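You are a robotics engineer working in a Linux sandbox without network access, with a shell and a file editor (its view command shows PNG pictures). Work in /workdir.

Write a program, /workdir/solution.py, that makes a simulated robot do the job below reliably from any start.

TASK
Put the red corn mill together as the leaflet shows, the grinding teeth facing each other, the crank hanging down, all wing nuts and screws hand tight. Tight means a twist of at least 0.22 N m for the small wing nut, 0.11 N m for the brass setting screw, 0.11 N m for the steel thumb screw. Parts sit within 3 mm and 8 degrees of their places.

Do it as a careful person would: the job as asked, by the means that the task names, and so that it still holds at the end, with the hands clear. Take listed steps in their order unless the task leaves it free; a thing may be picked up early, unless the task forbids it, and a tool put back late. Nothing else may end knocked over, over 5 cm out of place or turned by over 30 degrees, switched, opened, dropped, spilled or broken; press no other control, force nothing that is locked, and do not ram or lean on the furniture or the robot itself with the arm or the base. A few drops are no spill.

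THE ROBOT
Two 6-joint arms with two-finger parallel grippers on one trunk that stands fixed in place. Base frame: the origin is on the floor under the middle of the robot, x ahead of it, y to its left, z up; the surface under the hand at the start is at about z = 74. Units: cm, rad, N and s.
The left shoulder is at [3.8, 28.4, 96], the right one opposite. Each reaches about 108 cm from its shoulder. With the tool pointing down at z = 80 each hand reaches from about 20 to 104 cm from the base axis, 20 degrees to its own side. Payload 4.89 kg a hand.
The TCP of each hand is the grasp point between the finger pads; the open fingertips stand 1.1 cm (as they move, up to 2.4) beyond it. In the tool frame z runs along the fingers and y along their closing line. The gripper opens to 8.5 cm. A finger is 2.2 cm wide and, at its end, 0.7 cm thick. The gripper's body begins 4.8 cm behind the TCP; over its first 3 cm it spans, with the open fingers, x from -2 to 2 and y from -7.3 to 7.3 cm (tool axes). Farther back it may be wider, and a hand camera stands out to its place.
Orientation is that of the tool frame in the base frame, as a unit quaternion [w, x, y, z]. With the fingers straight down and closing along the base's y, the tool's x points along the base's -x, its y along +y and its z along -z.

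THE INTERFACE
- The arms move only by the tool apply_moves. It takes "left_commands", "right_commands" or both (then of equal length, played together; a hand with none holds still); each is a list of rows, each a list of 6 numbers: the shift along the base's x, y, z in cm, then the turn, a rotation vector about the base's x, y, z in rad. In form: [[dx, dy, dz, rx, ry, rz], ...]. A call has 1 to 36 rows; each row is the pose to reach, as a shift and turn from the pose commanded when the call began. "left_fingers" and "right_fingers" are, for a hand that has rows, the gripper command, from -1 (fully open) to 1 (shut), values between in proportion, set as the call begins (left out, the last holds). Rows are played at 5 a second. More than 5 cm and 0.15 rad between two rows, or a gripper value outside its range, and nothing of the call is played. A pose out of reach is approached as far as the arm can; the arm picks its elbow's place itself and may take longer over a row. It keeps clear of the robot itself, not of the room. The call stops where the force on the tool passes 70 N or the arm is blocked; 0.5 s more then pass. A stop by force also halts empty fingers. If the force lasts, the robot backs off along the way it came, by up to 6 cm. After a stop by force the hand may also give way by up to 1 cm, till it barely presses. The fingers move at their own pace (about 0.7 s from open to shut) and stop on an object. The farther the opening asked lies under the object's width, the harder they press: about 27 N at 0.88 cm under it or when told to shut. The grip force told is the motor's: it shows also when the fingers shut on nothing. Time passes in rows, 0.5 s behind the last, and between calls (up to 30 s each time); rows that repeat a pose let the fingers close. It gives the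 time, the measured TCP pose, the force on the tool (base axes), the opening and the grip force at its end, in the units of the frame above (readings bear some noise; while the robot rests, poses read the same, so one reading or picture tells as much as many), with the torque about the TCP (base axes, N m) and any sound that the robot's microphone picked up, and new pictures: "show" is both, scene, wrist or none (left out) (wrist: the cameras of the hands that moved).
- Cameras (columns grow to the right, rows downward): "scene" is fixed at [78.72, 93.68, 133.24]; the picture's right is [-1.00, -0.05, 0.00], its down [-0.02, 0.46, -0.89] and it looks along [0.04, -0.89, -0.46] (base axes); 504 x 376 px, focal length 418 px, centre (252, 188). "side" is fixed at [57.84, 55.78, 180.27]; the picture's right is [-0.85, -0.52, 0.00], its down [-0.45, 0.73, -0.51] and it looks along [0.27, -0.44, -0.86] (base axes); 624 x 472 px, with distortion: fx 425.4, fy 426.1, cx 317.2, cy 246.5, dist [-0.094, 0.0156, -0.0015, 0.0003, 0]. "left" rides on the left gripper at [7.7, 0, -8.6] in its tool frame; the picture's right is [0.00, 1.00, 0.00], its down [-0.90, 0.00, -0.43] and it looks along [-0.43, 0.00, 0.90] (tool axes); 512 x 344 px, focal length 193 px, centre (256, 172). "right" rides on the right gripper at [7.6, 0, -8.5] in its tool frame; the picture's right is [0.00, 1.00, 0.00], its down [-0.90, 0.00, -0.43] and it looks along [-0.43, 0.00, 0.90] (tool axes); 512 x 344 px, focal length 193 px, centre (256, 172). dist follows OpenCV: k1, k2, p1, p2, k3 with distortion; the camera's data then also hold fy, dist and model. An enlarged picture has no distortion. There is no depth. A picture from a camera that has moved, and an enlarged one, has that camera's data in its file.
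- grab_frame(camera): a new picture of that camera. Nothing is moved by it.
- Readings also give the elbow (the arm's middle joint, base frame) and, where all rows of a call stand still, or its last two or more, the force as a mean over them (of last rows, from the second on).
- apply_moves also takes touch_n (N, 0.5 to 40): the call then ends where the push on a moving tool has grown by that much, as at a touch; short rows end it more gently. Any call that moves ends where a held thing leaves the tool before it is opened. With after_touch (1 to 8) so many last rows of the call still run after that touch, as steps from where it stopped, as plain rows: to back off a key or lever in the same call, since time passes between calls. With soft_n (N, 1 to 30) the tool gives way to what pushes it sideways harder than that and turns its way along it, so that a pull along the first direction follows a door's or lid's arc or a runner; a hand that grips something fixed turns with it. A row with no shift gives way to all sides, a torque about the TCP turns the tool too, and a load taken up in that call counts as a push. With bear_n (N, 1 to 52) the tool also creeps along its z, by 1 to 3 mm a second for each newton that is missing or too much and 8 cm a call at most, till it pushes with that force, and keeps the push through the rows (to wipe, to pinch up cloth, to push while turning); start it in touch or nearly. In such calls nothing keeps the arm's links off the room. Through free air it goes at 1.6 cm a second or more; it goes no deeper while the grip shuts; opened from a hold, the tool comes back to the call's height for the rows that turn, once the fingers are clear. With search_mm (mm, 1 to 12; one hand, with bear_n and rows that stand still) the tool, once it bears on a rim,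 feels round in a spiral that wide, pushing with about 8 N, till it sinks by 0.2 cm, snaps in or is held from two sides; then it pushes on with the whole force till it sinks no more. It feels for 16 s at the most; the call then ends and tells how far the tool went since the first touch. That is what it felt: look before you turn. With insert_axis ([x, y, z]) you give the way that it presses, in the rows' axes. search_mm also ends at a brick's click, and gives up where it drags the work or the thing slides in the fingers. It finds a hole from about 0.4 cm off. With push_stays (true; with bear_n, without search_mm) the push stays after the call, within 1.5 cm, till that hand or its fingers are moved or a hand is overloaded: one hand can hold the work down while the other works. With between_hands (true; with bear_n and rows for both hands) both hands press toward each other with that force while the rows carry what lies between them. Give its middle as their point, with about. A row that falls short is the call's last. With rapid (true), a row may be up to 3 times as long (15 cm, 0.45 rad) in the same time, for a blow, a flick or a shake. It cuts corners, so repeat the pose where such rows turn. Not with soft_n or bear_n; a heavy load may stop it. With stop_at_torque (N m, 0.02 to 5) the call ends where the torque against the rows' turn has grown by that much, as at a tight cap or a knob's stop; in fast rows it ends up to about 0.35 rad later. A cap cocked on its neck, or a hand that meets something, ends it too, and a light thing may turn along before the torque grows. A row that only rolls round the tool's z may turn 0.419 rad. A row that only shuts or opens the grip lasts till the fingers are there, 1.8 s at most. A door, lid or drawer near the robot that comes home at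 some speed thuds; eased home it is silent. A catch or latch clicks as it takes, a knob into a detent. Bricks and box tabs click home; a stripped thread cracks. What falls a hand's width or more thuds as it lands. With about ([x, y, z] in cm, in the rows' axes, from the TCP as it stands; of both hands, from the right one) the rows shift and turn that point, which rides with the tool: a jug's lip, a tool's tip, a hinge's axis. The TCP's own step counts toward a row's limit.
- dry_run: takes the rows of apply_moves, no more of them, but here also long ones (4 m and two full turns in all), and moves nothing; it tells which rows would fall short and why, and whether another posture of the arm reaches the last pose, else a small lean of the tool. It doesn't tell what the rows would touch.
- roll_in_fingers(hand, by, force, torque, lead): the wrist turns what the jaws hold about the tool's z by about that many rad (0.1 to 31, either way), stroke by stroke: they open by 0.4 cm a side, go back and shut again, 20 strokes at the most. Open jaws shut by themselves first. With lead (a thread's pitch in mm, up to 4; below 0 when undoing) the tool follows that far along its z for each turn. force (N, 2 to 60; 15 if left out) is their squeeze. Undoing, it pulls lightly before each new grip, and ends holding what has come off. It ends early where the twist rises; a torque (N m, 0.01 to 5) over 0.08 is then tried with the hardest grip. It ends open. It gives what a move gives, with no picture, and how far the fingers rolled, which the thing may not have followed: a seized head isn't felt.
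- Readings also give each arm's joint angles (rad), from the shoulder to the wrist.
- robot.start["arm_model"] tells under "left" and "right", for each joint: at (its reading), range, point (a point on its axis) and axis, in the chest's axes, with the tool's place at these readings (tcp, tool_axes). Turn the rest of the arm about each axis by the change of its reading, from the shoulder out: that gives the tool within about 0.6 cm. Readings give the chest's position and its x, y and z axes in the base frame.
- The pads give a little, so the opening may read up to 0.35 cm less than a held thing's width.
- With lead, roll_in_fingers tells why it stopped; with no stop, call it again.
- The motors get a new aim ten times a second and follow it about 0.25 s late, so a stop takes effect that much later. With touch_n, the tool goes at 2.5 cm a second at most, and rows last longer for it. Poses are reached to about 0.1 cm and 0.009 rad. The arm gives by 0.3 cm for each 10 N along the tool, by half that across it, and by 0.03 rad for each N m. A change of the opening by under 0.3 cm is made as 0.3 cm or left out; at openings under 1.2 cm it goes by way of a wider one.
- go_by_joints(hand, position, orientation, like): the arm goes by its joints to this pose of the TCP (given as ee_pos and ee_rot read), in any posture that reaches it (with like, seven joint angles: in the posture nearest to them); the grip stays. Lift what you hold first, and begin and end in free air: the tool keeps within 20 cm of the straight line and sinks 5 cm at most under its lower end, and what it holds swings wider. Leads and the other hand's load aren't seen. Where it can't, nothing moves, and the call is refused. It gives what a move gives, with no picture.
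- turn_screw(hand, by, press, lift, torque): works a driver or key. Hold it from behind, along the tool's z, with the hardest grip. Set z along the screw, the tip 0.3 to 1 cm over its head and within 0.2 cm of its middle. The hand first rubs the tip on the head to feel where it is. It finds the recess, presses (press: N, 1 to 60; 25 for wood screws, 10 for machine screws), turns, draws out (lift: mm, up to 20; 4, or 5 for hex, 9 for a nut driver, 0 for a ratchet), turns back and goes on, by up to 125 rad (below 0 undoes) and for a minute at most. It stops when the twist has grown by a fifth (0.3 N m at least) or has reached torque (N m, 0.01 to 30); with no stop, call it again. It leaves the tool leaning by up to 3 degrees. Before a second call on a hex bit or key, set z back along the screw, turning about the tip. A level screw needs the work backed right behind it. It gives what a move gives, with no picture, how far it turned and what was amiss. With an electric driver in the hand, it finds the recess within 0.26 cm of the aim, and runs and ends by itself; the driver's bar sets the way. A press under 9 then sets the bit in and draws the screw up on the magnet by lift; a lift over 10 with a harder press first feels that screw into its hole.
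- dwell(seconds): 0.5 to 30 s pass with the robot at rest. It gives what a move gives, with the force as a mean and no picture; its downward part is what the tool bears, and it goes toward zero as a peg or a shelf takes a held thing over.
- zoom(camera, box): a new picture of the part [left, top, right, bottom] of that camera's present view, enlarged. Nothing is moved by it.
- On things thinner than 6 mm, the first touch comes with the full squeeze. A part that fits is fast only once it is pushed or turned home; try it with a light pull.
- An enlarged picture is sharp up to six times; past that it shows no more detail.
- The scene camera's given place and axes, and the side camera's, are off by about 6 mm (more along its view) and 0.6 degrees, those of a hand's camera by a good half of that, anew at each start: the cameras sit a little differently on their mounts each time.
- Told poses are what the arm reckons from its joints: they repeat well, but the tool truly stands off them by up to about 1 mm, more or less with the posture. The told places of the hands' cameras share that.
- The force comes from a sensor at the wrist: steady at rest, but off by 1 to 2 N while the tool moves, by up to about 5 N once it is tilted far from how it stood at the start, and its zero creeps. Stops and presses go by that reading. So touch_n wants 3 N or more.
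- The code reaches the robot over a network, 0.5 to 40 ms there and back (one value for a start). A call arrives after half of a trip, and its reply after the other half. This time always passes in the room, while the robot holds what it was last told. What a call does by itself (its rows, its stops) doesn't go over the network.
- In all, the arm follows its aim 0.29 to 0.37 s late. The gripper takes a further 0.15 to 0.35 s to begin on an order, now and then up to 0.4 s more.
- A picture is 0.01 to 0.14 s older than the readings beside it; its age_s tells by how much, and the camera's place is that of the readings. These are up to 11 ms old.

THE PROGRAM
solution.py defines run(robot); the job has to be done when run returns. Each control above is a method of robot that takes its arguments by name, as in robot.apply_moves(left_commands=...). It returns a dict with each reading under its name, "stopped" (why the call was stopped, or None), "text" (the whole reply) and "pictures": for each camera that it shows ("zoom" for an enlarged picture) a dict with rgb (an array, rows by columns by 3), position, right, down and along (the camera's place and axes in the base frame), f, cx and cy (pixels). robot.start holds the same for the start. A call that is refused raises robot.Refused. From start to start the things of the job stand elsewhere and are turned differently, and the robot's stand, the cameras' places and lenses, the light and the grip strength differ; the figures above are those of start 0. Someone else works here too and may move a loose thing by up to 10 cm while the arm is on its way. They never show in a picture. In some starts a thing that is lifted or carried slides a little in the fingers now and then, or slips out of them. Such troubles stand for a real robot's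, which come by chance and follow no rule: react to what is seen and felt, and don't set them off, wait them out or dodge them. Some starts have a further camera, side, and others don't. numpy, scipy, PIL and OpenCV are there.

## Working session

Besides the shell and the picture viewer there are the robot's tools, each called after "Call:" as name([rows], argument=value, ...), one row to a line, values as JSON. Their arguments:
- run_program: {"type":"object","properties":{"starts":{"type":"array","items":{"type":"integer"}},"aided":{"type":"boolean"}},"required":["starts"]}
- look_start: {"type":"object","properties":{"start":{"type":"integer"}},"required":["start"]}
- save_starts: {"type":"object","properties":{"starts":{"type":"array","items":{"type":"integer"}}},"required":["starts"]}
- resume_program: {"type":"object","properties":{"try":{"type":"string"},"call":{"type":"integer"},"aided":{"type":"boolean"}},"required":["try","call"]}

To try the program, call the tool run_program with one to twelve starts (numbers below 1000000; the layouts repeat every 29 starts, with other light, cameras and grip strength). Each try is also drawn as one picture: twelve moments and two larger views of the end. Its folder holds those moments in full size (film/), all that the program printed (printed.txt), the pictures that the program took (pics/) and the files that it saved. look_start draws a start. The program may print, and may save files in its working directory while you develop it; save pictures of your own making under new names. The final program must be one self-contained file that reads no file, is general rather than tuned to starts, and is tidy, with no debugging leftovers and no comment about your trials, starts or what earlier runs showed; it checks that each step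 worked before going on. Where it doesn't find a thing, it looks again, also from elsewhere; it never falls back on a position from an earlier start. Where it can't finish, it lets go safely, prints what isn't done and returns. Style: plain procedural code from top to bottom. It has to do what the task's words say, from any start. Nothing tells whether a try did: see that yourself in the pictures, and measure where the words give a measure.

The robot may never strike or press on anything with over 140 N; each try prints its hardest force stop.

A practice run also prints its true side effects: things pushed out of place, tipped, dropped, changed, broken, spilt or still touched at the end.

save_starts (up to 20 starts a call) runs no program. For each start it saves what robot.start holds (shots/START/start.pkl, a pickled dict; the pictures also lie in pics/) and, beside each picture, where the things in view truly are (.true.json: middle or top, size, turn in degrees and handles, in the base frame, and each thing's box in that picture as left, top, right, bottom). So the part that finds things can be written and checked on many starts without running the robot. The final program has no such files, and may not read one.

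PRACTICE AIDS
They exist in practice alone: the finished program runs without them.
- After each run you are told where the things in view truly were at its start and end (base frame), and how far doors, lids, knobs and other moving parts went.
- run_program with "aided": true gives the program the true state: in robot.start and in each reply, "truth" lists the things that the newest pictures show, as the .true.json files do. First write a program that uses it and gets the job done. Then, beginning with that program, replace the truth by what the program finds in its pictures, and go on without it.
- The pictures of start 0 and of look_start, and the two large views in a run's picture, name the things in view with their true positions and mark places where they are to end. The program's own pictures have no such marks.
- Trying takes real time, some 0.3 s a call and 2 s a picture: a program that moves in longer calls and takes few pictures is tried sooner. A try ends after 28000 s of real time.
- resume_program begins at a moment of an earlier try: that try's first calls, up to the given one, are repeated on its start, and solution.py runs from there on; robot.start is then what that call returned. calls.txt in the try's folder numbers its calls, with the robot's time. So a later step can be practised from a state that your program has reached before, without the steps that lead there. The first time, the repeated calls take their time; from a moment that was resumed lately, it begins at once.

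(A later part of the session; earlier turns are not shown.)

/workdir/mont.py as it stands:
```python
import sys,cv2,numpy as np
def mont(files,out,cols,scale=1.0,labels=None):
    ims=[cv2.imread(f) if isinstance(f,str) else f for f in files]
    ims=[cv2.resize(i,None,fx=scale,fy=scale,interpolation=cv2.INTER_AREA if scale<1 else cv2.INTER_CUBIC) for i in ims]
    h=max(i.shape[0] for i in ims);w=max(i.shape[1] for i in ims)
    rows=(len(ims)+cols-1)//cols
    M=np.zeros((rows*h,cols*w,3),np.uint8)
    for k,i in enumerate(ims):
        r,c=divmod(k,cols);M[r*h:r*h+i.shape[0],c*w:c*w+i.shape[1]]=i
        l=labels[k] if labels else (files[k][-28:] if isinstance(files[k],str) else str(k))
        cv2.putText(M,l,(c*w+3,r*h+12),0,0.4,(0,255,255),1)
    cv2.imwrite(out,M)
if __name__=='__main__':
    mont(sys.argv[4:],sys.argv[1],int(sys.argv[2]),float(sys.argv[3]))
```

```bash
cd /workdir; cat src/d_arm.py src/e_see.py
```

```text
# ---------------------------------------------------------------- the arms' geometry and the room around them

SHOULDER = vec(6, 42, 0)
UPPER_ARM, FOREARM, WRIST = 42.5, 39.2, (13.4, 10, 24.2)
JOINT_RANGE = np.array([(-2.9, 2.9), (-1.6, 1.9), (0.15, 2.8), (-1.1, 4.7), (0, 2.9), (-2.93, 2.93)])
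SIDE = {"left": 1, "right": -1}
MIRROR = {"left": np.eye(4), "right": np.diag(vec(1, -1, 1, 1))}


def call(control, **arguments):
    reply = getattr(link["robot"], control)(**arguments)
    readings.update(reply)
    return reply


def tool(hand):
    w, x, y, z = readings[hand + "_ee_rot"]
    return pose(readings[hand + "_ee_pos"], Rotation.from_quat([x, y, z, w]).as_rotvec())


def joints(hand):
    return np.delete(vec(*readings[hand + "_joint angles"]), 2)


def width(hand):
    return readings[hand + "_gripper_width"]


def shoulder(hand):
    return pose(link["robot"].start["chest position"]) @ MIRROR[hand] @ pose(SHOULDER)


def posture(hand, q):
    """The tool's pose for six joint angles, and the places of the joints from the elbow on."""
    elbow = shoulder(hand) @ spin(Z, -q[0]) @ spin(Y, q[1]) @ shift(z=UPPER_ARM)
    first = elbow @ spin(Y, q[2]) @ shift(z=FOREARM) @ spin(Y, -q[3])
    second = first @ shift(y=-WRIST[0])
    third = second @ shift(x=WRIST[1]) @ spin(X, q[4] - np.pi / 2) @ spin(Y, np.pi) @ spin(Z, -q[5])
    return third @ shift(z=WRIST[2]) @ MIRROR[hand], np.array([T[:3, 3] for T in (elbow, first, second, third)])


def reach(hand, target):
    """The joint angles that take the tool to a pose with the elbow up, or None."""
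    T = inv(shoulder(hand)) @ target @ MIRROR[hand] @ shift(z=-WRIST[2])
    swing = np.arctan2(T[1, 3], T[0, 3]) + np.arcsin(min(1, WRIST[0] / np.hypot(T[0, 3], T[1, 3])))
    T = spin(Z, -swing) @ T
    pitch = np.arctan2(-T[0, 2], -T[2, 2])
    x, z = T[0, 3] - WRIST[1] * np.cos(pitch), T[2, 3] + WRIST[1] * np.sin(pitch)
    bend = np.arccos(np.clip((x * x + z * z - UPPER_ARM ** 2 - FOREARM ** 2) / (2 * UPPER_ARM * FOREARM), -1, 1))
    lift = np.arctan2(x, z) - np.arctan2(FOREARM * np.sin(bend), UPPER_ARM + FOREARM * np.cos(bend))
    q = vec(-swing, lift, bend, lift + bend - pitch, np.arccos(np.clip(-T[1, 2], -1, 1)), np.arctan2(-T[1, 0], T[1, 1]))
    return q if ((q >= JOINT_RANGE[:, 0]) & (q <= JOINT_RANGE[:, 1])).all() else None


def fingertip(opening):
    """How far the fingertips stand beyond the TCP."""
    return np.sqrt(5.75 ** 2 - (opening / 2 - 0.55) ** 2) - 3.3


def gripper_boxes(opening):
    """Boxes round one finger, the gripper's body and its camera, as x, y and z ranges in the tool's frame."""
    y, tip = opening / 2, fingertip(opening)
    return np.array([((-1.1, 1.1), (y, y + 0.7), (tip - 0.8, tip)),
                     ((-1.1, 1.1), (y, y + 1.35), (tip - 3.7, tip - 0.8)),
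                     ((-1.95, 1.95), (y, y + 1.5), (-8, tip - 3.7)),
                     ((-1.35, 1.35), (y, y + 3.2), (-8, tip - 3.9)),
                     ((-1.35, 1.35), (0, y / 2 + 4.8), (-8, -4.3)),
                     ((-1.35, 1.35), (0, 6.8), (-10.3, -6)),
                     ((-1.95, 1.95), (0, 3.7), (-8, -4.8)),
                     ((-3.3, 3.3), (0, 3.75), (-12, -7.9)),
                     ((-5.4, 0), (0, 2), (-12, -8.2)),
                     ((0, 9.6), (0, 1.5), (-11.5, -8.2))])


def arm_balls(T, places):
    """Centres and radii of balls that fill an arm from the elbow to the gripper's base."""
    ends = np.r_[places, [apply(T, (0, 0, -15))]]
    centres = np.concatenate([np.linspace(a, b, n) for a, b, n in zip(ends, ends[1:], (10, 4, 4, 4))])
    return np.r_[centres, [apply(T, (0, 0, -12))]], np.r_[np.full(19, 5.6), 4.8, 4.2, 4.0, 3.9]


def other(hand):
    return "right" if hand == "left" else "left"


def surroundings(hand, without=(), later=()):
    """What a hand has to keep clear of: points on all things, and balls that fill the other arm.

    later lists tool poses that the other hand is about to take."""
    points = [points_of(name) for name in where if name not in (hands[hand]["load"], *without)]
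    centres, radii = [], []
    for q in [joints(other(hand))] + [reach(other(hand), T) for T in later]:
        if q is not None:
            T, places = posture(other(hand), q)
            balls = arm_balls(T, places)
            centres += [*balls[0], *apply(T, [(0, 0, -1), (0, 3, -6), (0, -3, -6), (7.5, 0, -10)])]
            radii += [*balls[1], 6, 5, 5, 3.5]
    return cKDTree(np.concatenate(points or [np.zeros((1, 3))])), np.array(centres), np.array(radii)


def clearance(hand, q, opening, around, load=None):
    """The least gap between an arm, with the points of its load (tool frame), and its surroundings."""
    tree, others, other_radii = around
    T, places = posture(hand, q)
    centres, radii = arm_balls(T, places)
    boxes = gripper_boxes(opening)
    near = np.r_[tree.data[tree.query_ball_point(apply(T, (1, 0, -5)), 14)], others]
    near = apply(inv(T), near)
    near[:, 1] = np.abs(near[:, 1])
    outside = np.maximum(boxes[..., 0] - near[:, None], near[:, None] - boxes[..., 1])
    gaps = (np.linalg.norm(np.maximum(outside, 0), axis=2) + np.minimum(outside.max(2), 0)).min(1)
    gaps[-len(others):] -= other_radii + 2
    up = T[2, :3]
    lowest = T[2, 3] + min((boxes * (up * (1, side, 1))[:, None]).min(2).sum(1).min() for side in (1, -1))
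    floor = link["table"] + link["headroom"]
    gap = min(gaps.min(), lowest - floor, (tree.query(centres)[0] - radii).min() - 0.5,
              (centres[:, 2] - radii).min() - floor - 0.5,
              (np.linalg.norm(centres[:, None] - others, axis=2) - radii[:, None] - other_radii).min() - 2)
    if load is not None:
        points = apply(T, load)
        gap = min(gap, tree.query(points, distance_upper_bound=5)[0].min() - 0.2, points[:, 2].min() - link["table"])
    return min(gap, 4)


def load_points(hand):
    name = hands[hand]["load"]
    return apply(hands[hand]["grip"], SHAPES[name]["points"][::2]) if name else None


# ---------------------------------------------------------------- moving

def play(hand, poses, **options):
    """Plays tool poses as the rows of one call, and keeps track of the pose that is commanded."""
    start = hands[hand]["goal"]
    rows = [np.r_[(T - start)[:3, 3], turn_of(T @ inv(start))].tolist() for T in poses]
    reply = call("apply_moves", **{hand + "_commands": rows}, **options)
    goal = tool(hand) if reply["stopped"] else poses[-1]
    if "row's line" in (reply["stopped"] or ""):
        line = [between(a, b, share) for a, b in zip([start, *poses], poses) for share in np.linspace(0, 1, 12)]
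        goal = min(line, key=lambda T: distance(T, tool(hand)) + 10 * angle(T, tool(hand)))
    hands[hand]["goal"] = goal
    if hands[hand]["load"]:
        where[hands[hand]["load"]] = tool(hand) @ hands[hand]["grip"]
    return reply["stopped"]


def glide(hand, path, speed=3.0, rate=0.11, **options):
    """Moves through tool poses with a gentle start and end; speed and rate are per row. Tells what stopped it."""
    path = [hands[hand]["goal"], *path]
    costs = [max(distance(a, b) / speed, angle(a, b) / rate, 1e-6) for a, b in zip(path, path[1:])]
    marks = np.r_[0, np.cumsum(costs)]
    pieces = int(np.ceil(marks[-1] / 24))
    count = np.arange(int(np.ceil(marks[-1] / pieces)) + 2)
    steps = np.cumsum(np.minimum(1, np.minimum(count + 1, len(count) - count) / 3))
    for piece in range(pieces):
        at = np.interp((piece + steps / steps[-1]) * marks[-1] / pieces, marks, np.arange(len(path)))
        index = np.minimum(at.astype(int), len(path) - 2)
        stopped = play(hand, [between(path[k], path[k + 1], a - k) for k, a in zip(index, at)], **options)
        if stopped:
            return stopped
    return None


def go(hand, *path, **options):
    """A move that is not meant to touch anything."""
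    stopped = glide(hand, path, **options)
    if not stopped and (distance(tool(hand), path[-1]) > 0.4 or angle(tool(hand), path[-1]) > 0.04):
        call("dwell", seconds=0.5)
        hands[hand]["goal"] = tool(hand)
        stopped = glide(hand, path[-1:], **options)
    if stopped or distance(tool(hand), path[-1]) > 1:
        hands[hand]["goal"] = tool(hand)
        raise Setback(f"the {hand} hand did not get there ({stopped or 'it fell short'})")


def joint_path(corners):
    path = []
    for a, b in zip(corners, corners[1:]):
        path += list(np.linspace(a, b, int((np.abs(b - a) * (80, 70, 45, 25, 25, 10)).max() / 1.5) + 2)[1:])
    return path


def free_way(hand, target):
    """The shortest of several ways to a tool pose that keeps clear of everything, or None."""
    first, last = joints(hand), reach(hand, target)
    if last is None:
        return None
    around, load = surroundings(hand), load_points(hand)

    def gap(q):
        return clearance(hand, q, width(hand), around, load)

    def detours(T):
        offsets = [(0, 0, 4), (-3, 0, 9), (-8, 0, 16), (-20, 0, 24), -6 * T[:3, 2], 4 * Z - 12 * T[:3, 2]]
        found = [reach(hand, moved(T, offset)) for offset in offsets]
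        return [[]] + [[q] for q in found if q is not None]

    ways = [joint_path([first, *a, *b, last]) for a in detours(tool(hand)) for b in detours(target)]
    first_gap, last_gap = gap(first), gap(last)
    for margin in (2, 0.8):
        for way in sorted(ways, key=len):
            steps = np.arange(1, len(way) + 1)
            need = np.minimum(margin, np.minimum(first_gap + 0.15 * steps, last_gap + 0.15 * steps[::-1]) - 0.3)
            if all(gap(way[k]) >= need[k] for k in np.argsort(steps % 6, kind="stable")):
                return [posture(hand, q)[0] for q in way]
    return None


def follow(hand, way):
    go(hand, *way, speed=3.0 if hands[hand]["load"] else 4.5, rate=0.13)


def travel(hand, target):
    way = free_way(hand, target)
    if not way:
        raise Setback(f"there is no free way for the {hand} hand")
    follow(hand, way)


def set_fingers(hand, opening):
    play(hand, [hands[hand]["goal"]], **{hand + "_fingers": float(np.clip(1 - opening / 4.25, -1, 1))})


# ---------------------------------------------------------------- looking and measuring

def told_pose(raw):
    return aim(raw["position"], raw["along"], raw["right"])


def camera(hand):
    return tool(hand) @ hands[hand]["mount"] @ hands[hand]["lens"]


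def gripper_shape(hand, boxes):
    return shape(*[solid for box in gripper_boxes(width(hand) + 0.1)[:boxes] for solid in mirrored(block(*box), 1)])


def plain_view(hand, points):
    """Where points show in a hand's plain picture, and that picture's size."""
    plain = link["robot"].start["pictures"][hand]
    size = vec(*plain["rgb"].shape[1::-1])
    lens = {"f": plain["f"], "centre": vec(plain["cx"], plain["cy"])}
    return np.clip(pixels(lens, apply(inv(camera(hand)), points)), 0, size), size


def enlarged(hand, corner, size):
    return call("zoom", camera=hand, box=np.r_[corner, corner + size].tolist())["pictures"]["zoom"]


def as_picture(hand, raw):
    grippers = [(gripper_shape(h, 7 if h == hand else 10), inv(camera(hand)) @ tool(h)) for h in hands]
    return {**prepared(raw), "hand": hand, "told": told_pose(raw), "grippers": grippers}


def snapshot(hand, points):
    """An enlarged picture of what a hand's camera sees round some points."""
    at, size = plain_view(hand, points)
    half = size * np.clip((np.ptp(at, axis=0) / size).max() / 2 + 0.025, 1 / 12, 0.5)
    middle = np.clip((at.min(0) + at.max(0)) / 2, half, size - half)
    return as_picture(hand, enlarged(hand, middle - half, 2 * half))


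def panorama(hand, points):
    """A large picture of what a hand's camera sees round some points, joined from four-fold enlargements."""
    at, size = plain_view(hand, points)
    tile = size / 4
    count = np.clip(np.ceil(np.ptp(at, axis=0) / tile), 1, 4).astype(int)
    corner = np.clip(np.round((at.min(0) + at.max(0) - count * tile) / 2), 0, size - count * tile)
    tiles = [[enlarged(hand, corner + tile * (i, j), tile) for i in range(count[0])] for j in range(count[1])]
    return as_picture(hand, {**tiles[0][0], "rgb": np.vstack([np.hstack([t["rgb"] for t in row]) for row in tiles])})


def eye(picture):
    return picture["told"] @ hands[picture["hand"]]["lens"]


def blockers(picture, name):
    """The fingers and the other things that could hide a part of a thing, with their poses in the camera's frame."""
    view = inv(eye(picture))
    return picture["grippers"] + [(SHAPES[thing], view @ T) for thing, T in where.items() if thing != name]


def nudge(x):
    return pose(x[:3], x[3:6])


def edge_maps(picture, slack):
    """For eight directions, how much likelier than round about an edge lies within slack pixels; and the maps' scale."""
    scale = 2 ** -max(0, np.round(2 * np.log2(slack / 2)) / 2)
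    if scale not in picture["maps"]:
        image = cv2.resize(picture["image"], None, fx=scale, fy=scale, interpolation=cv2.INTER_AREA)
        gx, gy = cv2.Sobel(image, -1, 1, 0) / 4, cv2.Sobel(image, -1, 0, 1) / 4
        xx, xy, yy = (gx * gx).sum(2), (gx * gy).sum(2), (gy * gy).sum(2)
        strength, direction = (xx + yy) / (xx + yy + 30), np.arctan2(2 * xy, xx - yy) / 2
        cross = cv2.getStructuringElement(cv2.MORPH_CROSS, (3, 3))
        maps = [cv2.dilate(strength * np.cos(direction - np.float32(k * np.pi / 8)) ** 12, cross) for k in range(8)]
        picture["maps"][scale] = np.pad([m - 0.7 * cv2.blur(m, (21, 21)) for m in maps], ((0, 0), (1, 1), (1, 1)))
    return picture["maps"][scale], scale


def slopes_of(points, frame):
    """How points move with each of three shifts along and three turns about a frame's axes (6 x points x 3)."""
    axes = frame[:3, :3].T[:, None]
    return np.r_[np.broadcast_to(axes, (3, *points.shape)), np.cross(axes, points - frame[:3, 3])]


def match(picture, name, T, frame, changes, step, hiders=()):
    """How well a thing's outline lies on a picture's edges, to within about step, for many changes of its pose."""
    view = inv(eye(picture))
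    per_cm = picture["f"] / max(apply(view @ T, SHAPES[name]["points"])[:, 2].mean(), 3)
    points, directions = outline(picture, SHAPES[name], view @ T, hiders, max(2, 0.5 * step * per_cm), margin=-500)
    if len(points) < 8:
        return np.zeros(len(changes))
    some = np.linspace(0, len(points) - 1, min(len(points), 80)).astype(int)
    normal = edge_frames(picture, view @ T, points[some], directions[some])[1]
    bins = np.round(np.arctan2(normal[:, 1], normal[:, 0]) * 8 / np.pi).astype(np.int32) % 8
    maps, scale = edge_maps(picture, 0.7 * step * per_cm)
    seen = apply(view @ T, points[some])
    x, y, z = np.float32(changes) @ np.float32(slopes_of(seen, view @ frame).transpose(2, 0, 1)) + np.float32(seen.T[:, None])
    z = np.float32(picture["f"] * scale) / np.maximum(z, 1)
    middle = np.float32((picture["centre"] + 0.5) * scale + 1)
    column = np.clip(x * z + middle[0], 0, maps.shape[2] - 1).astype(np.int32)
    row = np.clip(y * z + middle[1], 0, maps.shape[1] - 1).astype(np.int32)
    return maps.ravel()[(bins * maps.shape[1] + row) * maps.shape[2] + column].sum(1) / (len(some) + 8)


def home_in(name, placed, frame, pictures, spread):
    """Tries many changes of a pose in ever narrower boxes; gives the best one and how well it matches."""
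    chance, x, box = np.random.default_rng(1), np.zeros(6), 2.5 * spread
    sway = np.linalg.norm(slopes_of(apply(placed(x), SHAPES[name]["points"]), frame), axis=2).mean(1)
    hiders = [blockers(picture, name) for picture in pictures]
    while True:
        step = max((box * sway).max() / 3.5, 0.09)
        changes = np.r_[np.zeros((1, 6)), chance.triangular(-1, 0, 1, (4000, 6)) * box * 1.3]
        scores = np.mean([match(picture, name, placed(x), moved(frame, frame[:3, :3] @ x[:3]), changes, step, hidden_by)
                          for picture, hidden_by in zip(pictures, hiders)], 0)
        best = (scores - 0.003 * (((x + changes) / spread) ** 2).sum(1)).argmax()
        x = x + changes[best]
        if step < 0.1:
            return x, scores[best]
        box = np.minimum(box, 0.6 * (box * sway).max() / sway)


def measure(name, guess, pictures, spread, frame=None):
    """Finds the pose near a guess at which a thing's outline lies best on the pictures' edges.

    spread tells how far off the guess may be along and about the frame's axes. Also gives the share of the outline
    that is found in each picture, and how well it matches over all."""
    frame, spread = guess if frame is None else frame, vec(*spread)

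    def placed(x):
        return frame @ nudge(x) @ inv(frame) @ guess

    x, score = home_in(name, placed, frame, pictures, spread)
    sags = np.repeat([0.0013 * distance(eye(picture), guess) for picture in pictures], 2) * (len(pictures) > 1) + 1e-5
    x, stiffness = np.r_[x, 0 * sags], np.r_[spread, sags] ** -2
    for search in (0.12, 0.08, 0.05, 0.03, 0.01, 0.01):
        matrix, pull, found = np.diag(stiffness), -x * stiffness, []
        for k, picture in enumerate(pictures):
            view = shift(*x[6 + 2 * k:8 + 2 * k]) @ inv(eye(picture))
            seen = view @ placed(x)
            points, directions = outline(picture, SHAPES[name], seen, blockers(picture, name))
            if len(points) < 12:
                found.append(0.0)
                continue
            at, normal = edge_frames(picture, seen, points, directions)
            points = apply(seen, points)
            reach_px = max(2, search * picture["f"] / points[:, 2].mean())
            offset, strength = edge_offsets(picture, at, normal, reach_px)
            moves = np.zeros((len(x), *points.shape))
            moves[:6] = slopes_of(points, view @ moved(frame, frame[:3, :3] @ x[:3]))
            moves[6 + 2 * k:8 + 2 * k] = np.eye(2, 3)[:, None]
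            slopes = ((pixels(picture, points + 1e-4 * moves) - at) * normal).sum(2) / 1e-4
            weight = strength ** 2 / (strength ** 2 + 16) / (1 + (2.5 * offset / reach_px) ** 2) ** 2 / 4
            matrix += (slopes * weight) @ slopes.T
            pull += slopes @ (weight * offset)
            found.append(float(np.mean((np.abs(offset) < 1.3) & (strength > 2))))
        x = x + np.linalg.solve(matrix, pull)
    return placed(x), found, score


def view_poses(hand, point, direction, away, sides):
    """Tool poses from which the camera sees a point along a direction, above the fingers."""
    lens = hands[hand]["mount"] @ hands[hand]["lens"]
    place = vec(*point) - unit(direction) * away
    return [aim(place, direction, np.cross(direction, side)) @ spin(X, -0.2) @ inv(lens) for side in sides]


def go_to_any(hand, targets, later=()):
    """Travels to the first of some tool poses that is within reach and clear of everything."""
    around = surroundings(hand, later=later)
    for target in targets:
        q = reach(hand, target)
        if q is not None and clearance(hand, q, width(hand), around, load_points(hand)) > 1.5:
            way = free_way(hand, target)
            if way:
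                return follow(hand, way)
    raise Setback(f"the {hand} hand finds no place to look from")


def unhidden(name, place):
    """The share of a thing that no other thing hides from a place."""
    others = [apply(T, SHAPES[thing]["triangles"]) for thing, T in where.items() if thing != name]
    view = inv(aim(place, where[name][:3, 3] - place, X + Y))
    points = points_of(name)
    return 1 - hidden(apply(view, points[::len(points) // 40 + 1]), apply(view, np.concatenate(others)), 0.3).mean()


def look_at(hand, name, across=None):
    """A picture of a thing from where it shows well, if possible across another line of sight."""
    points = points_of(name)
    middle = points.mean(0)
    away = 15 + np.linalg.norm(points - middle, axis=1).max()
    options = []
    for azimuth in np.arange(12) * np.pi / 6:
        for slope in (0.8, 1.8):
            direction = unit((np.cos(azimuth), np.sin(azimuth), -slope))
            score = 2 * unhidden(name, middle - direction * away) + 0.2 * direction[0]
            options.append((score - (0 if across is None else (direction @ across) ** 2), direction))
    options.sort(key=lambda option: -option[0])
    go_to_any(hand, (T for _, direction in options for T in view_poses(hand, middle, direction, away, [-Z, Z])))
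    return snapshot(hand, points)


def park(hand):
    target = aim((52, 30 * SIDE[hand], link["table"] + 38), -Z, -X)
    if distance(tool(hand), target) > 1:
        travel(hand, target)
```

```bash
cd /workdir; cat src/f_find.py src/f_grips.py src/h_screw.py src/x_run.py
```

```text
# ---------------------------------------------------------------- finding things

TABLE = (60, -58), (110, 48)  # the corners of the part of the table that the hands can work on
STATIONS = [((84, 6), (0.45, -0.3, -1), 58), ((88, 14), (0.12, -0.1, -1), 48), ((84, 10), (0.3, -0.9, -1), 56)]


def grid(low, high, step):
    return np.stack(np.meshgrid(*[np.arange(a, b + 1e-6, step) for a, b in zip(low, high)]), -1).reshape(-1, len(low))


def middle_of(name, T):
    return apply(T, SHAPES[name]["points"].mean(0))


def candidates(name, rests, pictures, low, high, step):
    """The likeliest poses of a thing that rests in one of some ways in a rectangle of the table, best first."""
    count = np.ceil((high - low) / 26)
    cell = (high - low) / count
    changes = np.pad(grid(-cell / 2, cell / 2, step), ((0, 0), (0, 4)))
    options = []
    for middle in low + (grid((0, 0), count - 1, 1) + 0.5) * cell:
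        for rest in rests:
            T = moved(rest, (*middle - middle_of(name, rest)[:2], link["table"]))
            scores = np.mean([match(picture, name, T, shift(), changes, step) for picture in pictures], 0)
            for _ in range(3):
                best = scores.argmax()
                options.append((scores[best], moved(T, changes[best, :3])))
                scores[np.abs(changes - changes[best]).max(1) < 2] = -1
    return [T for _, T in sorted(options, key=lambda option: -option[0])]


def spot(name, rests, pictures, low, high):
    """Where a thing shows best in some pictures, apart from the places that other things take, and how well."""
    points = SHAPES[name]["points"]
    step = np.clip(np.linalg.norm(points - points.mean(0), axis=1).max() / 11, 0.25, 0.9)
    taken = cKDTree(np.concatenate([np.zeros((1, 3))] + [points_of(t) for t in where if t in (*SEATS, "mill") and t != name]))
    tried, fits = [], []
    for T in candidates(name, rests, pictures, vec(*low), vec(*high), step):
        free = np.mean(taken.query(apply(T, points), distance_upper_bound=1)[0] < 0.35) < 0.2
        if free and all(distance(T, U) > 1.5 * step or angle(T, U) > 0.3 for U in tried):
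            tried.append(T)
            T, _, score = measure(name, T, pictures, (step / 2, step / 2, 0.1, 0.02, 0.02, 0.06), pose(middle_of(name, T)))
            fits.append((T, score))
            if len(fits) == 8:
                break
    return max(fits, key=lambda fit: fit[1], default=(None, 0))


def place_mill(T):
    where.update(mill=T, board=T, backdrop=T)
    link["table"] = T[2, 3] - 16.5


def calibrate(pictures):
    """Works out the mill's pose, and how the cameras truly sit on the hands, from how the mill shows in pictures."""
    mill, points = where["mill"], SHAPES["mill"]["points"]
    points = points[points[:, 2] > -4][::40]
    for picture in pictures:
        if "mill" not in picture:
            T, found, _ = measure("mill", mill, [picture], (0.5, 0.5, 0.5, 0.015, 0.015, 0.015), mill @ shift(y=-4))
            picture["mill"] = pixels(picture, apply(inv(eye(picture)) @ T, points)) if found[0] > 0.55 else None
    pictures = [picture for picture in pictures if picture["mill"] is not None]
    spread = np.r_[2, 2, 2, 0.01, 0.01, 0.1, np.tile((0.35, 0.35, 0.35, 0.006, 0.006, 0.006), 2), [0.04] * 3 * len(pictures)]

    def misfit(x):
        lenses = {"left": nudge(x[6:12]), "right": nudge(x[12:18])}
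        errors = [pixels(p, apply(inv(moved(p["told"], sag) @ lenses[p["hand"]]) @ mill @ nudge(x), points)) - p["mill"]
                  for p, sag in zip(pictures, x[18:].reshape(-1, 3))]
        return np.r_[np.ravel(errors), x / spread]

    x = least_squares(misfit, 0 * spread, x_scale=spread).x
    hands["left"]["lens"], hands["right"]["lens"] = nudge(x[6:12]), nudge(x[12:18])
    place_mill(mill @ nudge(x))
    return [picture["hand"] for picture in pictures]


def overview(station, low, high):
    """Pictures of a rectangle of the table from both hands, which stand at one of several pairs of stations."""
    point, direction, away = STATIONS[station]
    for hand, side in SIDE.items():
        point_here = vec(point[0], point[1] * side, link["table"])
        go_to_any(hand, (T for farther in (0, -5, 5) for T in view_poses(
            hand, point_here, vec(*direction) * (1, side, 1), away + farther, [-X, side * Y, -side * Y])))
    corners = [(x, y, link["table"] + z) for x in (low[0], high[0]) for y in (low[1], high[1]) for z in (0, 8)]
    return [panorama(hand, corners) for hand in hands]


def turned_round(name, rests):
    """Resting poses in steps round the vertical, without those that look alike."""
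    poses = []
    for rest in rests:
        for turn in turns(Z, 36):
            T = turn @ rest
            if not any(abs(T[2, 3] - U[2, 3]) < 0.1 and looks_alike(name, T, U, 0.1) for U in poses):
                poses.append(T)
    return poses


def looks_alike(name, a, b, tolerance):
    """Whether a thing turned like a looks as it does turned like b."""
    turn = (inv(a) @ b)[:3, :3]
    alike = np.array(ALIKE.get(name, [shift()]))[:, :3, :3]
    return bool(((alike * turn).sum((1, 2)) > 1 + 2 * np.cos(tolerance)).any())


def survey():
    """Finds the mill, checks the cameras against it, and then finds the parts."""
    for station in range(len(STATIONS)):
        pictures = overview(station, *TABLE)
        T, score = spot("mill", turned_round("mill", [shift(z=16.5)]), pictures[:1], *TABLE)
        if score > 0.25:
            break
    else:
        raise Setback("the mill is not to be seen")
    place_mill(T)
    calibrate(pictures)
    views = list(pictures)
    for hand, side in SIDE.items():
        body = points_of("mill")
        for direction, up in (((0.8, -0.5, -0.8), -Y), ((0.1, -0.35, -1), -X), ((0.25, -1, -0.55), Y), ((0.5, -0.7, -0.55), Z)):
            go_to_any(hand, [T for away in (24, 28, 33) for T in view_poses(
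                hand, apply(where["mill"], (0, -4, 1)), vec(*direction) * (1, side, 1), away, [up * (1, side, 1), Z, -X])])
            views.append(snapshot(hand, body[body[:, 2] > where["mill"][2, 3] - 4]))
        park(hand)
    if min(map(calibrate(views).count, hands)) < 3:
        raise Setback("the mill does not show clearly")
    for name, rests in LAID_OUT.items():
        T, score = spot(name, turned_round(name, rests), pictures, *TABLE)
        if score > 0.22:
            where[name] = T
            if name + " holder" in SHAPES:
                where[name + " holder"] = T
    link["headroom"] = 0


def search(name, near):
    """Looks for a part from one pair of stations after another: round a place, and then all over the table."""
    areas = ([] if near is None else [(near[:2] - 13, near[:2] + 13)]) + [TABLE]
    for low, high in areas:
        for station in range(len(STATIONS)):
            T, score = spot(name, turned_round(name, LAID_OUT[name]), overview(station, low, high), low, high)
            if score > 0.24:
                where[name] = T
                return
    raise Setback(f"the {name} is not to be seen")


def roughness(picture, T, y):
    """How much the brightness flickers round a face of the ring."""
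    a = np.linspace(0, 2 * np.pi, 400)
    at = pixels(picture, apply(inv(eye(picture)) @ T, np.c_[3.4 * np.cos(a), np.full(400, y), 3.4 * np.sin(a)]))
    light = cv2.remap(picture["image"][..., 0], np.float32(at[None]), None, cv2.INTER_LINEAR)[0]
    return float(np.percentile(np.abs(light[4:] - light[:-4]) / (light[4:] + light[:-4] + 6), 40))
# ---------------------------------------------------------------- how each part is taken

def pinch(point, depth, toward, side, thickness):
    """A tool pose with the fingertips at a depth beyond a point; side is where the camera goes."""
    return aim(vec(*point) + unit(toward) * (depth - fingertip(thickness)), toward, side)


def leaning(point, depth, axis, degrees, sides, thickness):
    """Grips from above that lean about an axis."""
    return [pinch(point, depth, apply(spin(axis, np.radians(d)), -Z), side, thickness) for d in degrees for side in sides]


def part(hand, thickness, opening, lift, grips, alike=(shift(),)):
    """thickness is what the fingers hold; alike lists the turns that leave the part looking the same."""
    return {"hand": hand, "thickness": thickness, "opening": opening, "lift": lift, "grips": grips, "alike": alike}


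PARTS = {
    "ring": part("left", 0.8, 2.4, 4, leaning((0, 0.39, 0), -3.3, Y, (-38, -45, -32), (-X, X), 0.8)),
    "auger": part("left", 3.98, 5.6, 4, leaning((0, -4.86, 0), 1.2, X, (-15, -22), (Y,), 3.98)),
    "disc": part("left", 3.18, 4.8, 4, leaning((0, 2.05, 0), 0.9, X, (-35, -42), (Y,), 3.18)),
    "thimble": part("left", 2, 3.4, 3, leaning((0, 0, 0.5), 0, Y, (15, -15, 22, -22), (X,), 2), turns(Z, 12)),
    "yoke": part("left", 1.41, 2.8, 3, leaning((0, 0.195, 0), -0.2, Y, (-20, -28), (-X, X), 1.41)),
    "first wing nut": part("left", 0.45, 2.4, 3, [pinch((0, 0, 1.15), 0, -Z, X, 0.45)], turns(Z, 2)),
    "second wing nut": part("left", 0.45, 2.4, 3, [pinch((0, 0, 1.15), 0, -Z, X, 0.45)], turns(Z, 2)),
    "setting screw": part("left", 0.56, 2.4, 4, [pinch((0, 0, 2.6), 0, -Z, X, 0.56)], turns(Z, 2)),
    "collar": part("right", 2.78, 4, 3, leaning((0, 0, 0.3), 0, Y, (8, -8), (X,), 2.78), turns(Z, 12)),
    "crank": part("right", 0.8, 2.6, 4, leaning((0, 0, -5), 0.7, Y, (-60, -66), (-Z,), 0.8)),
    "thumb screw": part("right", 0.56, 2.4, 4, [pinch((0, 0, 2.6), 0, -Z, X, 0.56)], turns(Z, 2)),
    "guard": part("left", 1.1, 2.6, 4, leaning((0, 2.4, 1.4), 0, X, (-20, -28), (Y,), 1.1)),
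    "hopper": part("right", 0.31, 2.4, 4, leaning((0, 6, 9.3), 0, X, (0,), (X, -X), 0.31), turns(Z, 24)),
    "cover": part("right", 2.5, 4.4, 3, leaning((0, 0, 2.5), 0, Y, (35, -35, 42, -42), (X,), 2.5), turns(Z, 24)),
}


# ---------------------------------------------------------------- nuts and screws

def twist(hand):
    """The torque with which the tool turns about its z."""
    return -float(vec(*readings[hand + "_torque"]) @ tool(hand)[:3, 2])


def roll(hand, by, step, advance=0.0, **options):
    """Rolls the tool about its z in rows of about that step."""
    start, count = hands[hand]["goal"], int(np.ceil(abs(by) / step - 1e-6))
    return play(hand, [start @ pose((0, 0, advance * k / count), (0, 0, by * k / count))
                       for k in range(1, count + 1)], **options)


def sweep_from(start):
    return [back(start, way) @ spin(Z, a) for way in (0, 4) for a in np.linspace(0, np.pi + 0.5, 9)]


def stroke_start(name, opening):
    """The tool's pose on a seated screw from which half a turn and a bit more is easiest."""
    hand = PARTS[name]["hand"]
    seat, around = seat_of(name), surroundings(hand, [name])
    options = []
    for dip in (0, 0.03, 0.045, 0.06, 0.08):
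        for first in turns(Z, 16):
            start = aim(seat[:3, 3], -seat[:3, 2] - dip * Z, X) @ first @ shift(z=-hands[hand]["grip"][2, 3])
            sweep = sweep_from(start)
            score = min(comfort(hand, T, opening, around) for T in sweep)
            if np.isfinite(score) and np.abs(np.diff([reach(hand, T)[5] for T in sweep[:9]])).max() < 1:
                options.append((score + 0.2 * start[0, 0] - 15 * dip, start))
    if not options:
        raise Setback(f"there is no room to turn the {name}")
    return max(options, key=lambda option: option[0])[1]


def start_thread(name, standoff, opening, advance):
    """Sets a held screw on its thread and gives it half a turn; a light pull tells whether it has caught."""
    hand, seat = PARTS[name]["hand"], seat_of(name)
    out, home = seat[:3, 2], stroke_start(name, opening)
    travel(hand, back(home, standoff + 1))
    watch(other(hand), name, sweep_from(home)[::2])
    for doubt in (0.35, 0.15):
        check_grip(hand, doubt)
        home = moved(hands[hand]["goal"], (seat - where[name])[:3, 3])
        go(hand, moved(home, out * standoff), speed=1)
    glide(hand, [moved(home, out * 0.3)], speed=0.2, touch_n=5)
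    if (tool(hand) - home)[:3, 3] @ out > 0.9:
        raise Setback(f"the {name} does not meet its thread")
    roll(hand, np.pi, 0.13, advance + 0.08, stop_at_torque=0.3)
    turned = tool(hand)
    glide(hand, [back(turned, 0.5)], speed=0.2, touch_n=5)
    if distance(tool(hand), turned) > 0.35:
        raise Setback(f"the {name} has not caught its thread")
    glide(hand, [turned], speed=0.3)


def screw_on(name, standoff, opening, pitch, tight):
    """Turns a winged nut or screw home by half turns, till it takes half as much twist again as tight."""
    hand = PARTS[name]["hand"]
    start_thread(name, standoff, opening, pitch / 2)
    where[name] = seat_of(name) @ spin(Z, turn_of(inv(seat_of(name)) @ where[name])[2])
    hands[hand]["load"], idle = None, []
    for _ in range(18):
        set_fingers(hand, opening)
        idle.append(twist(hand))
        roll(hand, -np.pi, np.pi / 8)
        idle.append(twist(hand))
        set_fingers(hand, 0)
        if abs(width(hand) - PARTS[name]["thickness"]) > 0.3:
            raise Setback(f"the fingers miss the wings of the {name}")
        if roll(hand, np.pi, 0.13, pitch / 2, stop_at_torque=0.4 * tight + 0.06):
            break
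    else:
        raise Setback(f"the {name} does not get tight")
    felt = [0, 0]
    while min(felt[-2:]) < 1.45 * tight:
        if len(felt) > 20:
            raise Setback(f"the {name} does not get tight")
        play(hand, [hands[hand]["goal"] @ spin(Z, 0.035)] * 2)
        felt.append(twist(hand) - np.median(idle))
    seat = seat_of(name)
    where[name] = aim(seat[:3, 3], seat[:3, 2], tool(hand)[:3, 0])
    let_go(hand, opening, 4)
    return felt
# ---------------------------------------------------------------- the job

def put_on(name):
    if name == "auger":
        put_in_auger()
    elif name == "yoke":
        put_on_yoke()
    elif name in THREADS:
        screw_on(name, *THREADS[name])
    else:
        slip_on(name, *SLIDES[name])
    check_seated(name)


SLIDES = {"ring": (Y, 1.3, 1.6, -0.2), "disc": (Y, 3.8, 4.6, -0.5), "thimble": (Y, 1.7, 3.2), "collar": (-Y, 4.2, 4),
          "crank": (-Y, 3.3, 2.6), "guard": (Z, 2.3, 2.6), "hopper": (Z, 2.3, 2.4), "cover": (Z, 1.5, 4.4)}
THREADS = {"first wing nut": (1.1, 4.2, 0.1, 0.22), "second wing nut": (1.1, 4.2, 0.1, 0.22),
           "setting screw": (2.1, 4.8, 0.125, 0.11), "thumb screw": (2.1, 3.8, 0.1, 0.11)}
```

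```bash
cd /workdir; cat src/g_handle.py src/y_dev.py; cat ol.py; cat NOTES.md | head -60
```

```text
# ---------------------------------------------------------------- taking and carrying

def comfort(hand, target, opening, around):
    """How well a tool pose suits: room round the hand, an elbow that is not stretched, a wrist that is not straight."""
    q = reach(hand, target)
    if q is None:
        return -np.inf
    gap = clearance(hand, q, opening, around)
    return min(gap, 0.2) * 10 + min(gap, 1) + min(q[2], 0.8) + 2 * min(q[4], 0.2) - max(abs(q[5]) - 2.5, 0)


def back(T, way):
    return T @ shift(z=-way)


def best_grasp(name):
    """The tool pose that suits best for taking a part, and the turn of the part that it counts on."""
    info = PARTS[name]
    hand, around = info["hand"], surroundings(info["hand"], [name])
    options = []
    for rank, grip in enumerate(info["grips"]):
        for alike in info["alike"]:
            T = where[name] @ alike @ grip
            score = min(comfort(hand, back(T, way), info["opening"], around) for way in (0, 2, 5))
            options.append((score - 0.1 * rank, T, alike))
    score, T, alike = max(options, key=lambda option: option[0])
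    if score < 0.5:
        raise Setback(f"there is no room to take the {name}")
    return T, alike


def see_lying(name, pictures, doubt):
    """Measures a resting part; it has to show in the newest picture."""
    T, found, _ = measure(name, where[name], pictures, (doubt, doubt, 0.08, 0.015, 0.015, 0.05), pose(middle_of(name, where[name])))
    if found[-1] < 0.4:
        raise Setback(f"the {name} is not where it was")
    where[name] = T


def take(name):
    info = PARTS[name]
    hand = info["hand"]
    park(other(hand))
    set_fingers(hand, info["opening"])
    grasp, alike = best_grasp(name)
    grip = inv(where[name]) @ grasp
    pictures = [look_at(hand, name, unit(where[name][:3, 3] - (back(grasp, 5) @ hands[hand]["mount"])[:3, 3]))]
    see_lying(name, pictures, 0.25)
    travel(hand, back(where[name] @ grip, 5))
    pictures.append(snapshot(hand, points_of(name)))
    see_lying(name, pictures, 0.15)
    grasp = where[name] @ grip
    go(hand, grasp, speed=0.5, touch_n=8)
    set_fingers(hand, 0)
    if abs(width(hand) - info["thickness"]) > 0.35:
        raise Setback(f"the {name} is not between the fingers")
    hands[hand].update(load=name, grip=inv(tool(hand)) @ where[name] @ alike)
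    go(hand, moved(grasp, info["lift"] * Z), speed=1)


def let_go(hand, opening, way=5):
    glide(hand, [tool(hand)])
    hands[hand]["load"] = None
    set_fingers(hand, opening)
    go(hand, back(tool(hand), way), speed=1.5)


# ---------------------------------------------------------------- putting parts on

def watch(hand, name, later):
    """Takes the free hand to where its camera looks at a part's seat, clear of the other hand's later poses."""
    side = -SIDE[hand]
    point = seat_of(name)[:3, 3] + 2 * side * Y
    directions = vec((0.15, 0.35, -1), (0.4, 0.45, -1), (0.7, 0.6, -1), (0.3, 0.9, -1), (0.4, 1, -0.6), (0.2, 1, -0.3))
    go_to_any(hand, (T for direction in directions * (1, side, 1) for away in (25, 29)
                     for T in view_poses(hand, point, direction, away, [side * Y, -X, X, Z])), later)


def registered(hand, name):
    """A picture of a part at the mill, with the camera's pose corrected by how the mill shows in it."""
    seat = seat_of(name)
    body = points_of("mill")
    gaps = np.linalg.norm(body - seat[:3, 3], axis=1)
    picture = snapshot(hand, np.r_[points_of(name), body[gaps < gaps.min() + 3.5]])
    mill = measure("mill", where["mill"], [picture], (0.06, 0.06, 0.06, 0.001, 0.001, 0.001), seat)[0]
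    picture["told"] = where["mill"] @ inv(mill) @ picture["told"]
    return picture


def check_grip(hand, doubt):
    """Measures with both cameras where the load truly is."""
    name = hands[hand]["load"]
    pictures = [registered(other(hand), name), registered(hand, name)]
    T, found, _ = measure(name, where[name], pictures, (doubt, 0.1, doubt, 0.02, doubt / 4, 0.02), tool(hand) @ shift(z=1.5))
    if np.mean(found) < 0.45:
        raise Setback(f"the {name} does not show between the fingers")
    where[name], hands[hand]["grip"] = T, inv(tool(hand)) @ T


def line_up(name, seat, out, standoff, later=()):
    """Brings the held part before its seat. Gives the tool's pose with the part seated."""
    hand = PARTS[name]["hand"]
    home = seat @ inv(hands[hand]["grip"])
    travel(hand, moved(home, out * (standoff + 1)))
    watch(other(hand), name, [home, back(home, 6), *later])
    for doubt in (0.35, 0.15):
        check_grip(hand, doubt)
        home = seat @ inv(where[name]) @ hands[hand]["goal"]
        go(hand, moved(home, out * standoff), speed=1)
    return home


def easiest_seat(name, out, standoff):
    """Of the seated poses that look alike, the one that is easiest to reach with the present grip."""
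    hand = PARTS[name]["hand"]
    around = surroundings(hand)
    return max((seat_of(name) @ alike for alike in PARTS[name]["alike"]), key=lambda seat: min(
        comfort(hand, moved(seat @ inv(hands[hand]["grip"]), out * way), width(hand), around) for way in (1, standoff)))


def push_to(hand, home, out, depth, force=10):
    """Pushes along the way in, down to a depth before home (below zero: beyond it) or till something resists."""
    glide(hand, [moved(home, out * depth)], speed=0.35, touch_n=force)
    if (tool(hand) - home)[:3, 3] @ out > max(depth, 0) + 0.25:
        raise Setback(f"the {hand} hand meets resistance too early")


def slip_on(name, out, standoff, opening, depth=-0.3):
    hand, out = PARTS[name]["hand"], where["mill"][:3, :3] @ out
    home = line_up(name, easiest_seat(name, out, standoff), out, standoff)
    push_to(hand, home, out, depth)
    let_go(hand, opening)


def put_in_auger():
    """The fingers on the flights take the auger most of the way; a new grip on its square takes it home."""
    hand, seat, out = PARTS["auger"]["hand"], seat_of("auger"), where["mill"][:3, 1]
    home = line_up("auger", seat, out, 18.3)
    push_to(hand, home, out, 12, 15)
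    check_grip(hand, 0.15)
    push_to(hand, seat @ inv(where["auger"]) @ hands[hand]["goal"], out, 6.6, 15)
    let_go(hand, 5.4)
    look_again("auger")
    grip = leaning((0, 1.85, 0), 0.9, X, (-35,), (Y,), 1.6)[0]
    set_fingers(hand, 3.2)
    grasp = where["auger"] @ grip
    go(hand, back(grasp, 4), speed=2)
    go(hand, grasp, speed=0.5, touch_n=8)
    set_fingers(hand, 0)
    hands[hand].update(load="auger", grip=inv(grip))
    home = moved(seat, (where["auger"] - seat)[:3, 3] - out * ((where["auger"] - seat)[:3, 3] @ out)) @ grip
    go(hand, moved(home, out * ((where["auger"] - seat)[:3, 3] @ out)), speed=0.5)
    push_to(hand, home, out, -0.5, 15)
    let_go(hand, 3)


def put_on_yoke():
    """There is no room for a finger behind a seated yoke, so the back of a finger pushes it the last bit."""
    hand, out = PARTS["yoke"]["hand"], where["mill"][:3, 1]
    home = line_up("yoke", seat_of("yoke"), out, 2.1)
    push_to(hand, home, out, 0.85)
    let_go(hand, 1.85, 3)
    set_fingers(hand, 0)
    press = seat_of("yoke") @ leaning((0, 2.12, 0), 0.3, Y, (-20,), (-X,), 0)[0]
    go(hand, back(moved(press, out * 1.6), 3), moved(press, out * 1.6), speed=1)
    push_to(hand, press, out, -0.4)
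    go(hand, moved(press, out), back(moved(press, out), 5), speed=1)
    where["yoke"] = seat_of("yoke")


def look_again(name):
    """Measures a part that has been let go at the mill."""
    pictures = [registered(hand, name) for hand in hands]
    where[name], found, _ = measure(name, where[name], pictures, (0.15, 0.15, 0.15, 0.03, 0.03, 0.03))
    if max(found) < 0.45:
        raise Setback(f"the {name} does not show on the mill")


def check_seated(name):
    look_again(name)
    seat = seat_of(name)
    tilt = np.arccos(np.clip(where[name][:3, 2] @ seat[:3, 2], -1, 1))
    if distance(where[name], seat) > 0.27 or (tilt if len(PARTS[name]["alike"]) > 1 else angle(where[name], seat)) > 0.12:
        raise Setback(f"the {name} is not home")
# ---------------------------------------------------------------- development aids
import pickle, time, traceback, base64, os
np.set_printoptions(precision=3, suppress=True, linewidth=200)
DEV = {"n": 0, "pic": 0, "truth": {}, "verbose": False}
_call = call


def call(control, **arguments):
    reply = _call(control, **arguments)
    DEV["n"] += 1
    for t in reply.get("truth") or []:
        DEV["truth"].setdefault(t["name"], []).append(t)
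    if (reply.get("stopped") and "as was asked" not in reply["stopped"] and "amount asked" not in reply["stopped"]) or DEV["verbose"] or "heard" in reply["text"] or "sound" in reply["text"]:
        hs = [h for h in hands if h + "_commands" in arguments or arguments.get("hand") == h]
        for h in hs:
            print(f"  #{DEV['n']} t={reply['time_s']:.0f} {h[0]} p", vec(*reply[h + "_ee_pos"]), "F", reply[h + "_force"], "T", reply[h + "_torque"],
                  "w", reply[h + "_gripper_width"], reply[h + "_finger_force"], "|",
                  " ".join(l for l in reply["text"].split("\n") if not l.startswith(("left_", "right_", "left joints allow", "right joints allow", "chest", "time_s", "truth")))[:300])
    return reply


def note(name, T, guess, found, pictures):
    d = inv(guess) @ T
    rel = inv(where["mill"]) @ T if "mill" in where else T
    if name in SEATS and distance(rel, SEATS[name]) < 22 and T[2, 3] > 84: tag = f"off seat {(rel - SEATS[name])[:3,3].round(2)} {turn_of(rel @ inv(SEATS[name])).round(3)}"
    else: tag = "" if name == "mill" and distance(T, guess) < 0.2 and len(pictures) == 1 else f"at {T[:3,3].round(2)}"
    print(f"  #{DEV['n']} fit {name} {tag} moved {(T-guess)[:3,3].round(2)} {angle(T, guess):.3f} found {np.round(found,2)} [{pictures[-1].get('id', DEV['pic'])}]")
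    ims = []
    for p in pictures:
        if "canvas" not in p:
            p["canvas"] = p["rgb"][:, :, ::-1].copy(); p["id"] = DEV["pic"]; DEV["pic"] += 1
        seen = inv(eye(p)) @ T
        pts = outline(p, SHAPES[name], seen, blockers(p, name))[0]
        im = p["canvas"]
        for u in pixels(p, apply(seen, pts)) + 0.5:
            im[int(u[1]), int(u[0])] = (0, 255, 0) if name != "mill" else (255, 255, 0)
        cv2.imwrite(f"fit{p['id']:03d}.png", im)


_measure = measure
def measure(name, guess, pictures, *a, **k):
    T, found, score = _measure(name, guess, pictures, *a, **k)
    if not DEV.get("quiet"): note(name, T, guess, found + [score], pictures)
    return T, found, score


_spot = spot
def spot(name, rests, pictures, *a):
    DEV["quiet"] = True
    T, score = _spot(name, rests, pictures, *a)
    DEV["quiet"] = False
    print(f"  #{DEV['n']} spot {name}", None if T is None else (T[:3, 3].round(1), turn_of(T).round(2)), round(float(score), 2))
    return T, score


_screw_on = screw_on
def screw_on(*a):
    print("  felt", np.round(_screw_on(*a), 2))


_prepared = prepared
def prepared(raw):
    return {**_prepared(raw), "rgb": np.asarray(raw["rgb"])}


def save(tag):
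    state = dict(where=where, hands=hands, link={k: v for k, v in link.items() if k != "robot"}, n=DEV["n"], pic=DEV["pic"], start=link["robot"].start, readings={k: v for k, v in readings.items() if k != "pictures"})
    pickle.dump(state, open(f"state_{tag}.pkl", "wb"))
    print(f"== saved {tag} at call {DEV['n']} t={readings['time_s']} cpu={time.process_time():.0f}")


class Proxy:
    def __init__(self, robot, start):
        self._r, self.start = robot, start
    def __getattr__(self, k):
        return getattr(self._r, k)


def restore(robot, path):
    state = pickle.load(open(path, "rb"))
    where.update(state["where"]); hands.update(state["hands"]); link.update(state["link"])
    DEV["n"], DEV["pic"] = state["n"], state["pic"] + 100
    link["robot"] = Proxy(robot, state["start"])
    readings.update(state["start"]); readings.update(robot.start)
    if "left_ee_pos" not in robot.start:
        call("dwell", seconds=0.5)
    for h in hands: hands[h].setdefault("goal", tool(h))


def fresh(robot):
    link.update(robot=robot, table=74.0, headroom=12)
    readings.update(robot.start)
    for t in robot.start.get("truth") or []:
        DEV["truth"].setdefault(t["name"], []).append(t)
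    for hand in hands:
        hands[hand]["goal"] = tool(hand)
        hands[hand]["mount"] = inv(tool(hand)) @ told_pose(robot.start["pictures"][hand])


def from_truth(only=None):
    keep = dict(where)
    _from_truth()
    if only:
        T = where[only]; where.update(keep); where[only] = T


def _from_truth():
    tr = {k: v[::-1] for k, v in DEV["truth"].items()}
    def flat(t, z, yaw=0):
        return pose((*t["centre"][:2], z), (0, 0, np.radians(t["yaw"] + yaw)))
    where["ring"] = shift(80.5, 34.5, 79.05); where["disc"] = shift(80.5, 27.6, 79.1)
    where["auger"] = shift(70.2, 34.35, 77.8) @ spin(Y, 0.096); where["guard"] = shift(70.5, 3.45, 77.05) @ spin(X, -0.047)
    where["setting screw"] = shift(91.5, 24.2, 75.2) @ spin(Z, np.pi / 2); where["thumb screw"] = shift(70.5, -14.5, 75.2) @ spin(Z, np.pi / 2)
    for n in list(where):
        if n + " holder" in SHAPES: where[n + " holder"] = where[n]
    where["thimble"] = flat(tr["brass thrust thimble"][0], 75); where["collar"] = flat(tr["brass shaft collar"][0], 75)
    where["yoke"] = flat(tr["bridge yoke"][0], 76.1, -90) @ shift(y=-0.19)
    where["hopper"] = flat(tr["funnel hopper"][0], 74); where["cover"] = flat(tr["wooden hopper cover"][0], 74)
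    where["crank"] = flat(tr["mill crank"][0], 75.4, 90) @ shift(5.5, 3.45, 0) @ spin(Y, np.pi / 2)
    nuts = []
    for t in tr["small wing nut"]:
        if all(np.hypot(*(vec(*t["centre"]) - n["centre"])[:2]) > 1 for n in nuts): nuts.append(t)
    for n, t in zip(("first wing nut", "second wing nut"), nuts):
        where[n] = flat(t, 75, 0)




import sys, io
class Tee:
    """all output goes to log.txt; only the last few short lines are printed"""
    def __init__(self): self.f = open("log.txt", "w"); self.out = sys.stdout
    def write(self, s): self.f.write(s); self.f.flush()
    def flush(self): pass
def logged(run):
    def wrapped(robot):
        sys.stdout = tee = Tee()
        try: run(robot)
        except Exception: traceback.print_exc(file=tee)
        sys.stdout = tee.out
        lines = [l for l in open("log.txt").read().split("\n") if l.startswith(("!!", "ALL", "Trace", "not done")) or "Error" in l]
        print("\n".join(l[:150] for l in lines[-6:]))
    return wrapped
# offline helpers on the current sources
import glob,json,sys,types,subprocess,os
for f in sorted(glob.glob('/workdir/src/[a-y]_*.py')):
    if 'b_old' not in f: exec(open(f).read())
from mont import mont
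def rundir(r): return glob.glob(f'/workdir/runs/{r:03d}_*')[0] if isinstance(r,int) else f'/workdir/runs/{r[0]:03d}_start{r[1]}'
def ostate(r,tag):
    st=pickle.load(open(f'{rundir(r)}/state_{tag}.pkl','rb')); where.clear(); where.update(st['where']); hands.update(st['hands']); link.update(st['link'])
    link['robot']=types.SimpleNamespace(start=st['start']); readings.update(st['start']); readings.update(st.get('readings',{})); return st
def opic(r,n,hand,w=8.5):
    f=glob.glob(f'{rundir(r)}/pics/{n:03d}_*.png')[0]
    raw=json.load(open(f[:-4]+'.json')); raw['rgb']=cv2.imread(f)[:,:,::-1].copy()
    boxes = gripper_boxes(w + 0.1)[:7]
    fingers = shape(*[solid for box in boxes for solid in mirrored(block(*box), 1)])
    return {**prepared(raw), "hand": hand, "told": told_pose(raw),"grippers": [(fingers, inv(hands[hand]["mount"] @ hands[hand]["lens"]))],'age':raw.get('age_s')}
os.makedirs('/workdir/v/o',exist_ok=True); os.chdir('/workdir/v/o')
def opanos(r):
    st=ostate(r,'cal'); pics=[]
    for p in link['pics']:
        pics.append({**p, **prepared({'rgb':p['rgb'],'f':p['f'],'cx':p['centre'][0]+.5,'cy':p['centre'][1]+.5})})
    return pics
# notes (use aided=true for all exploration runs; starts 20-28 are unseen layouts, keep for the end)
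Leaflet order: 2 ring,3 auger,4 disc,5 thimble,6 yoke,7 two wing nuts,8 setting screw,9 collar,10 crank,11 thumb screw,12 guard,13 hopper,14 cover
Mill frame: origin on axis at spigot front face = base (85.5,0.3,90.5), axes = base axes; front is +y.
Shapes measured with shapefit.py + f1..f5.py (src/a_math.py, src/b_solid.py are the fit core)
```

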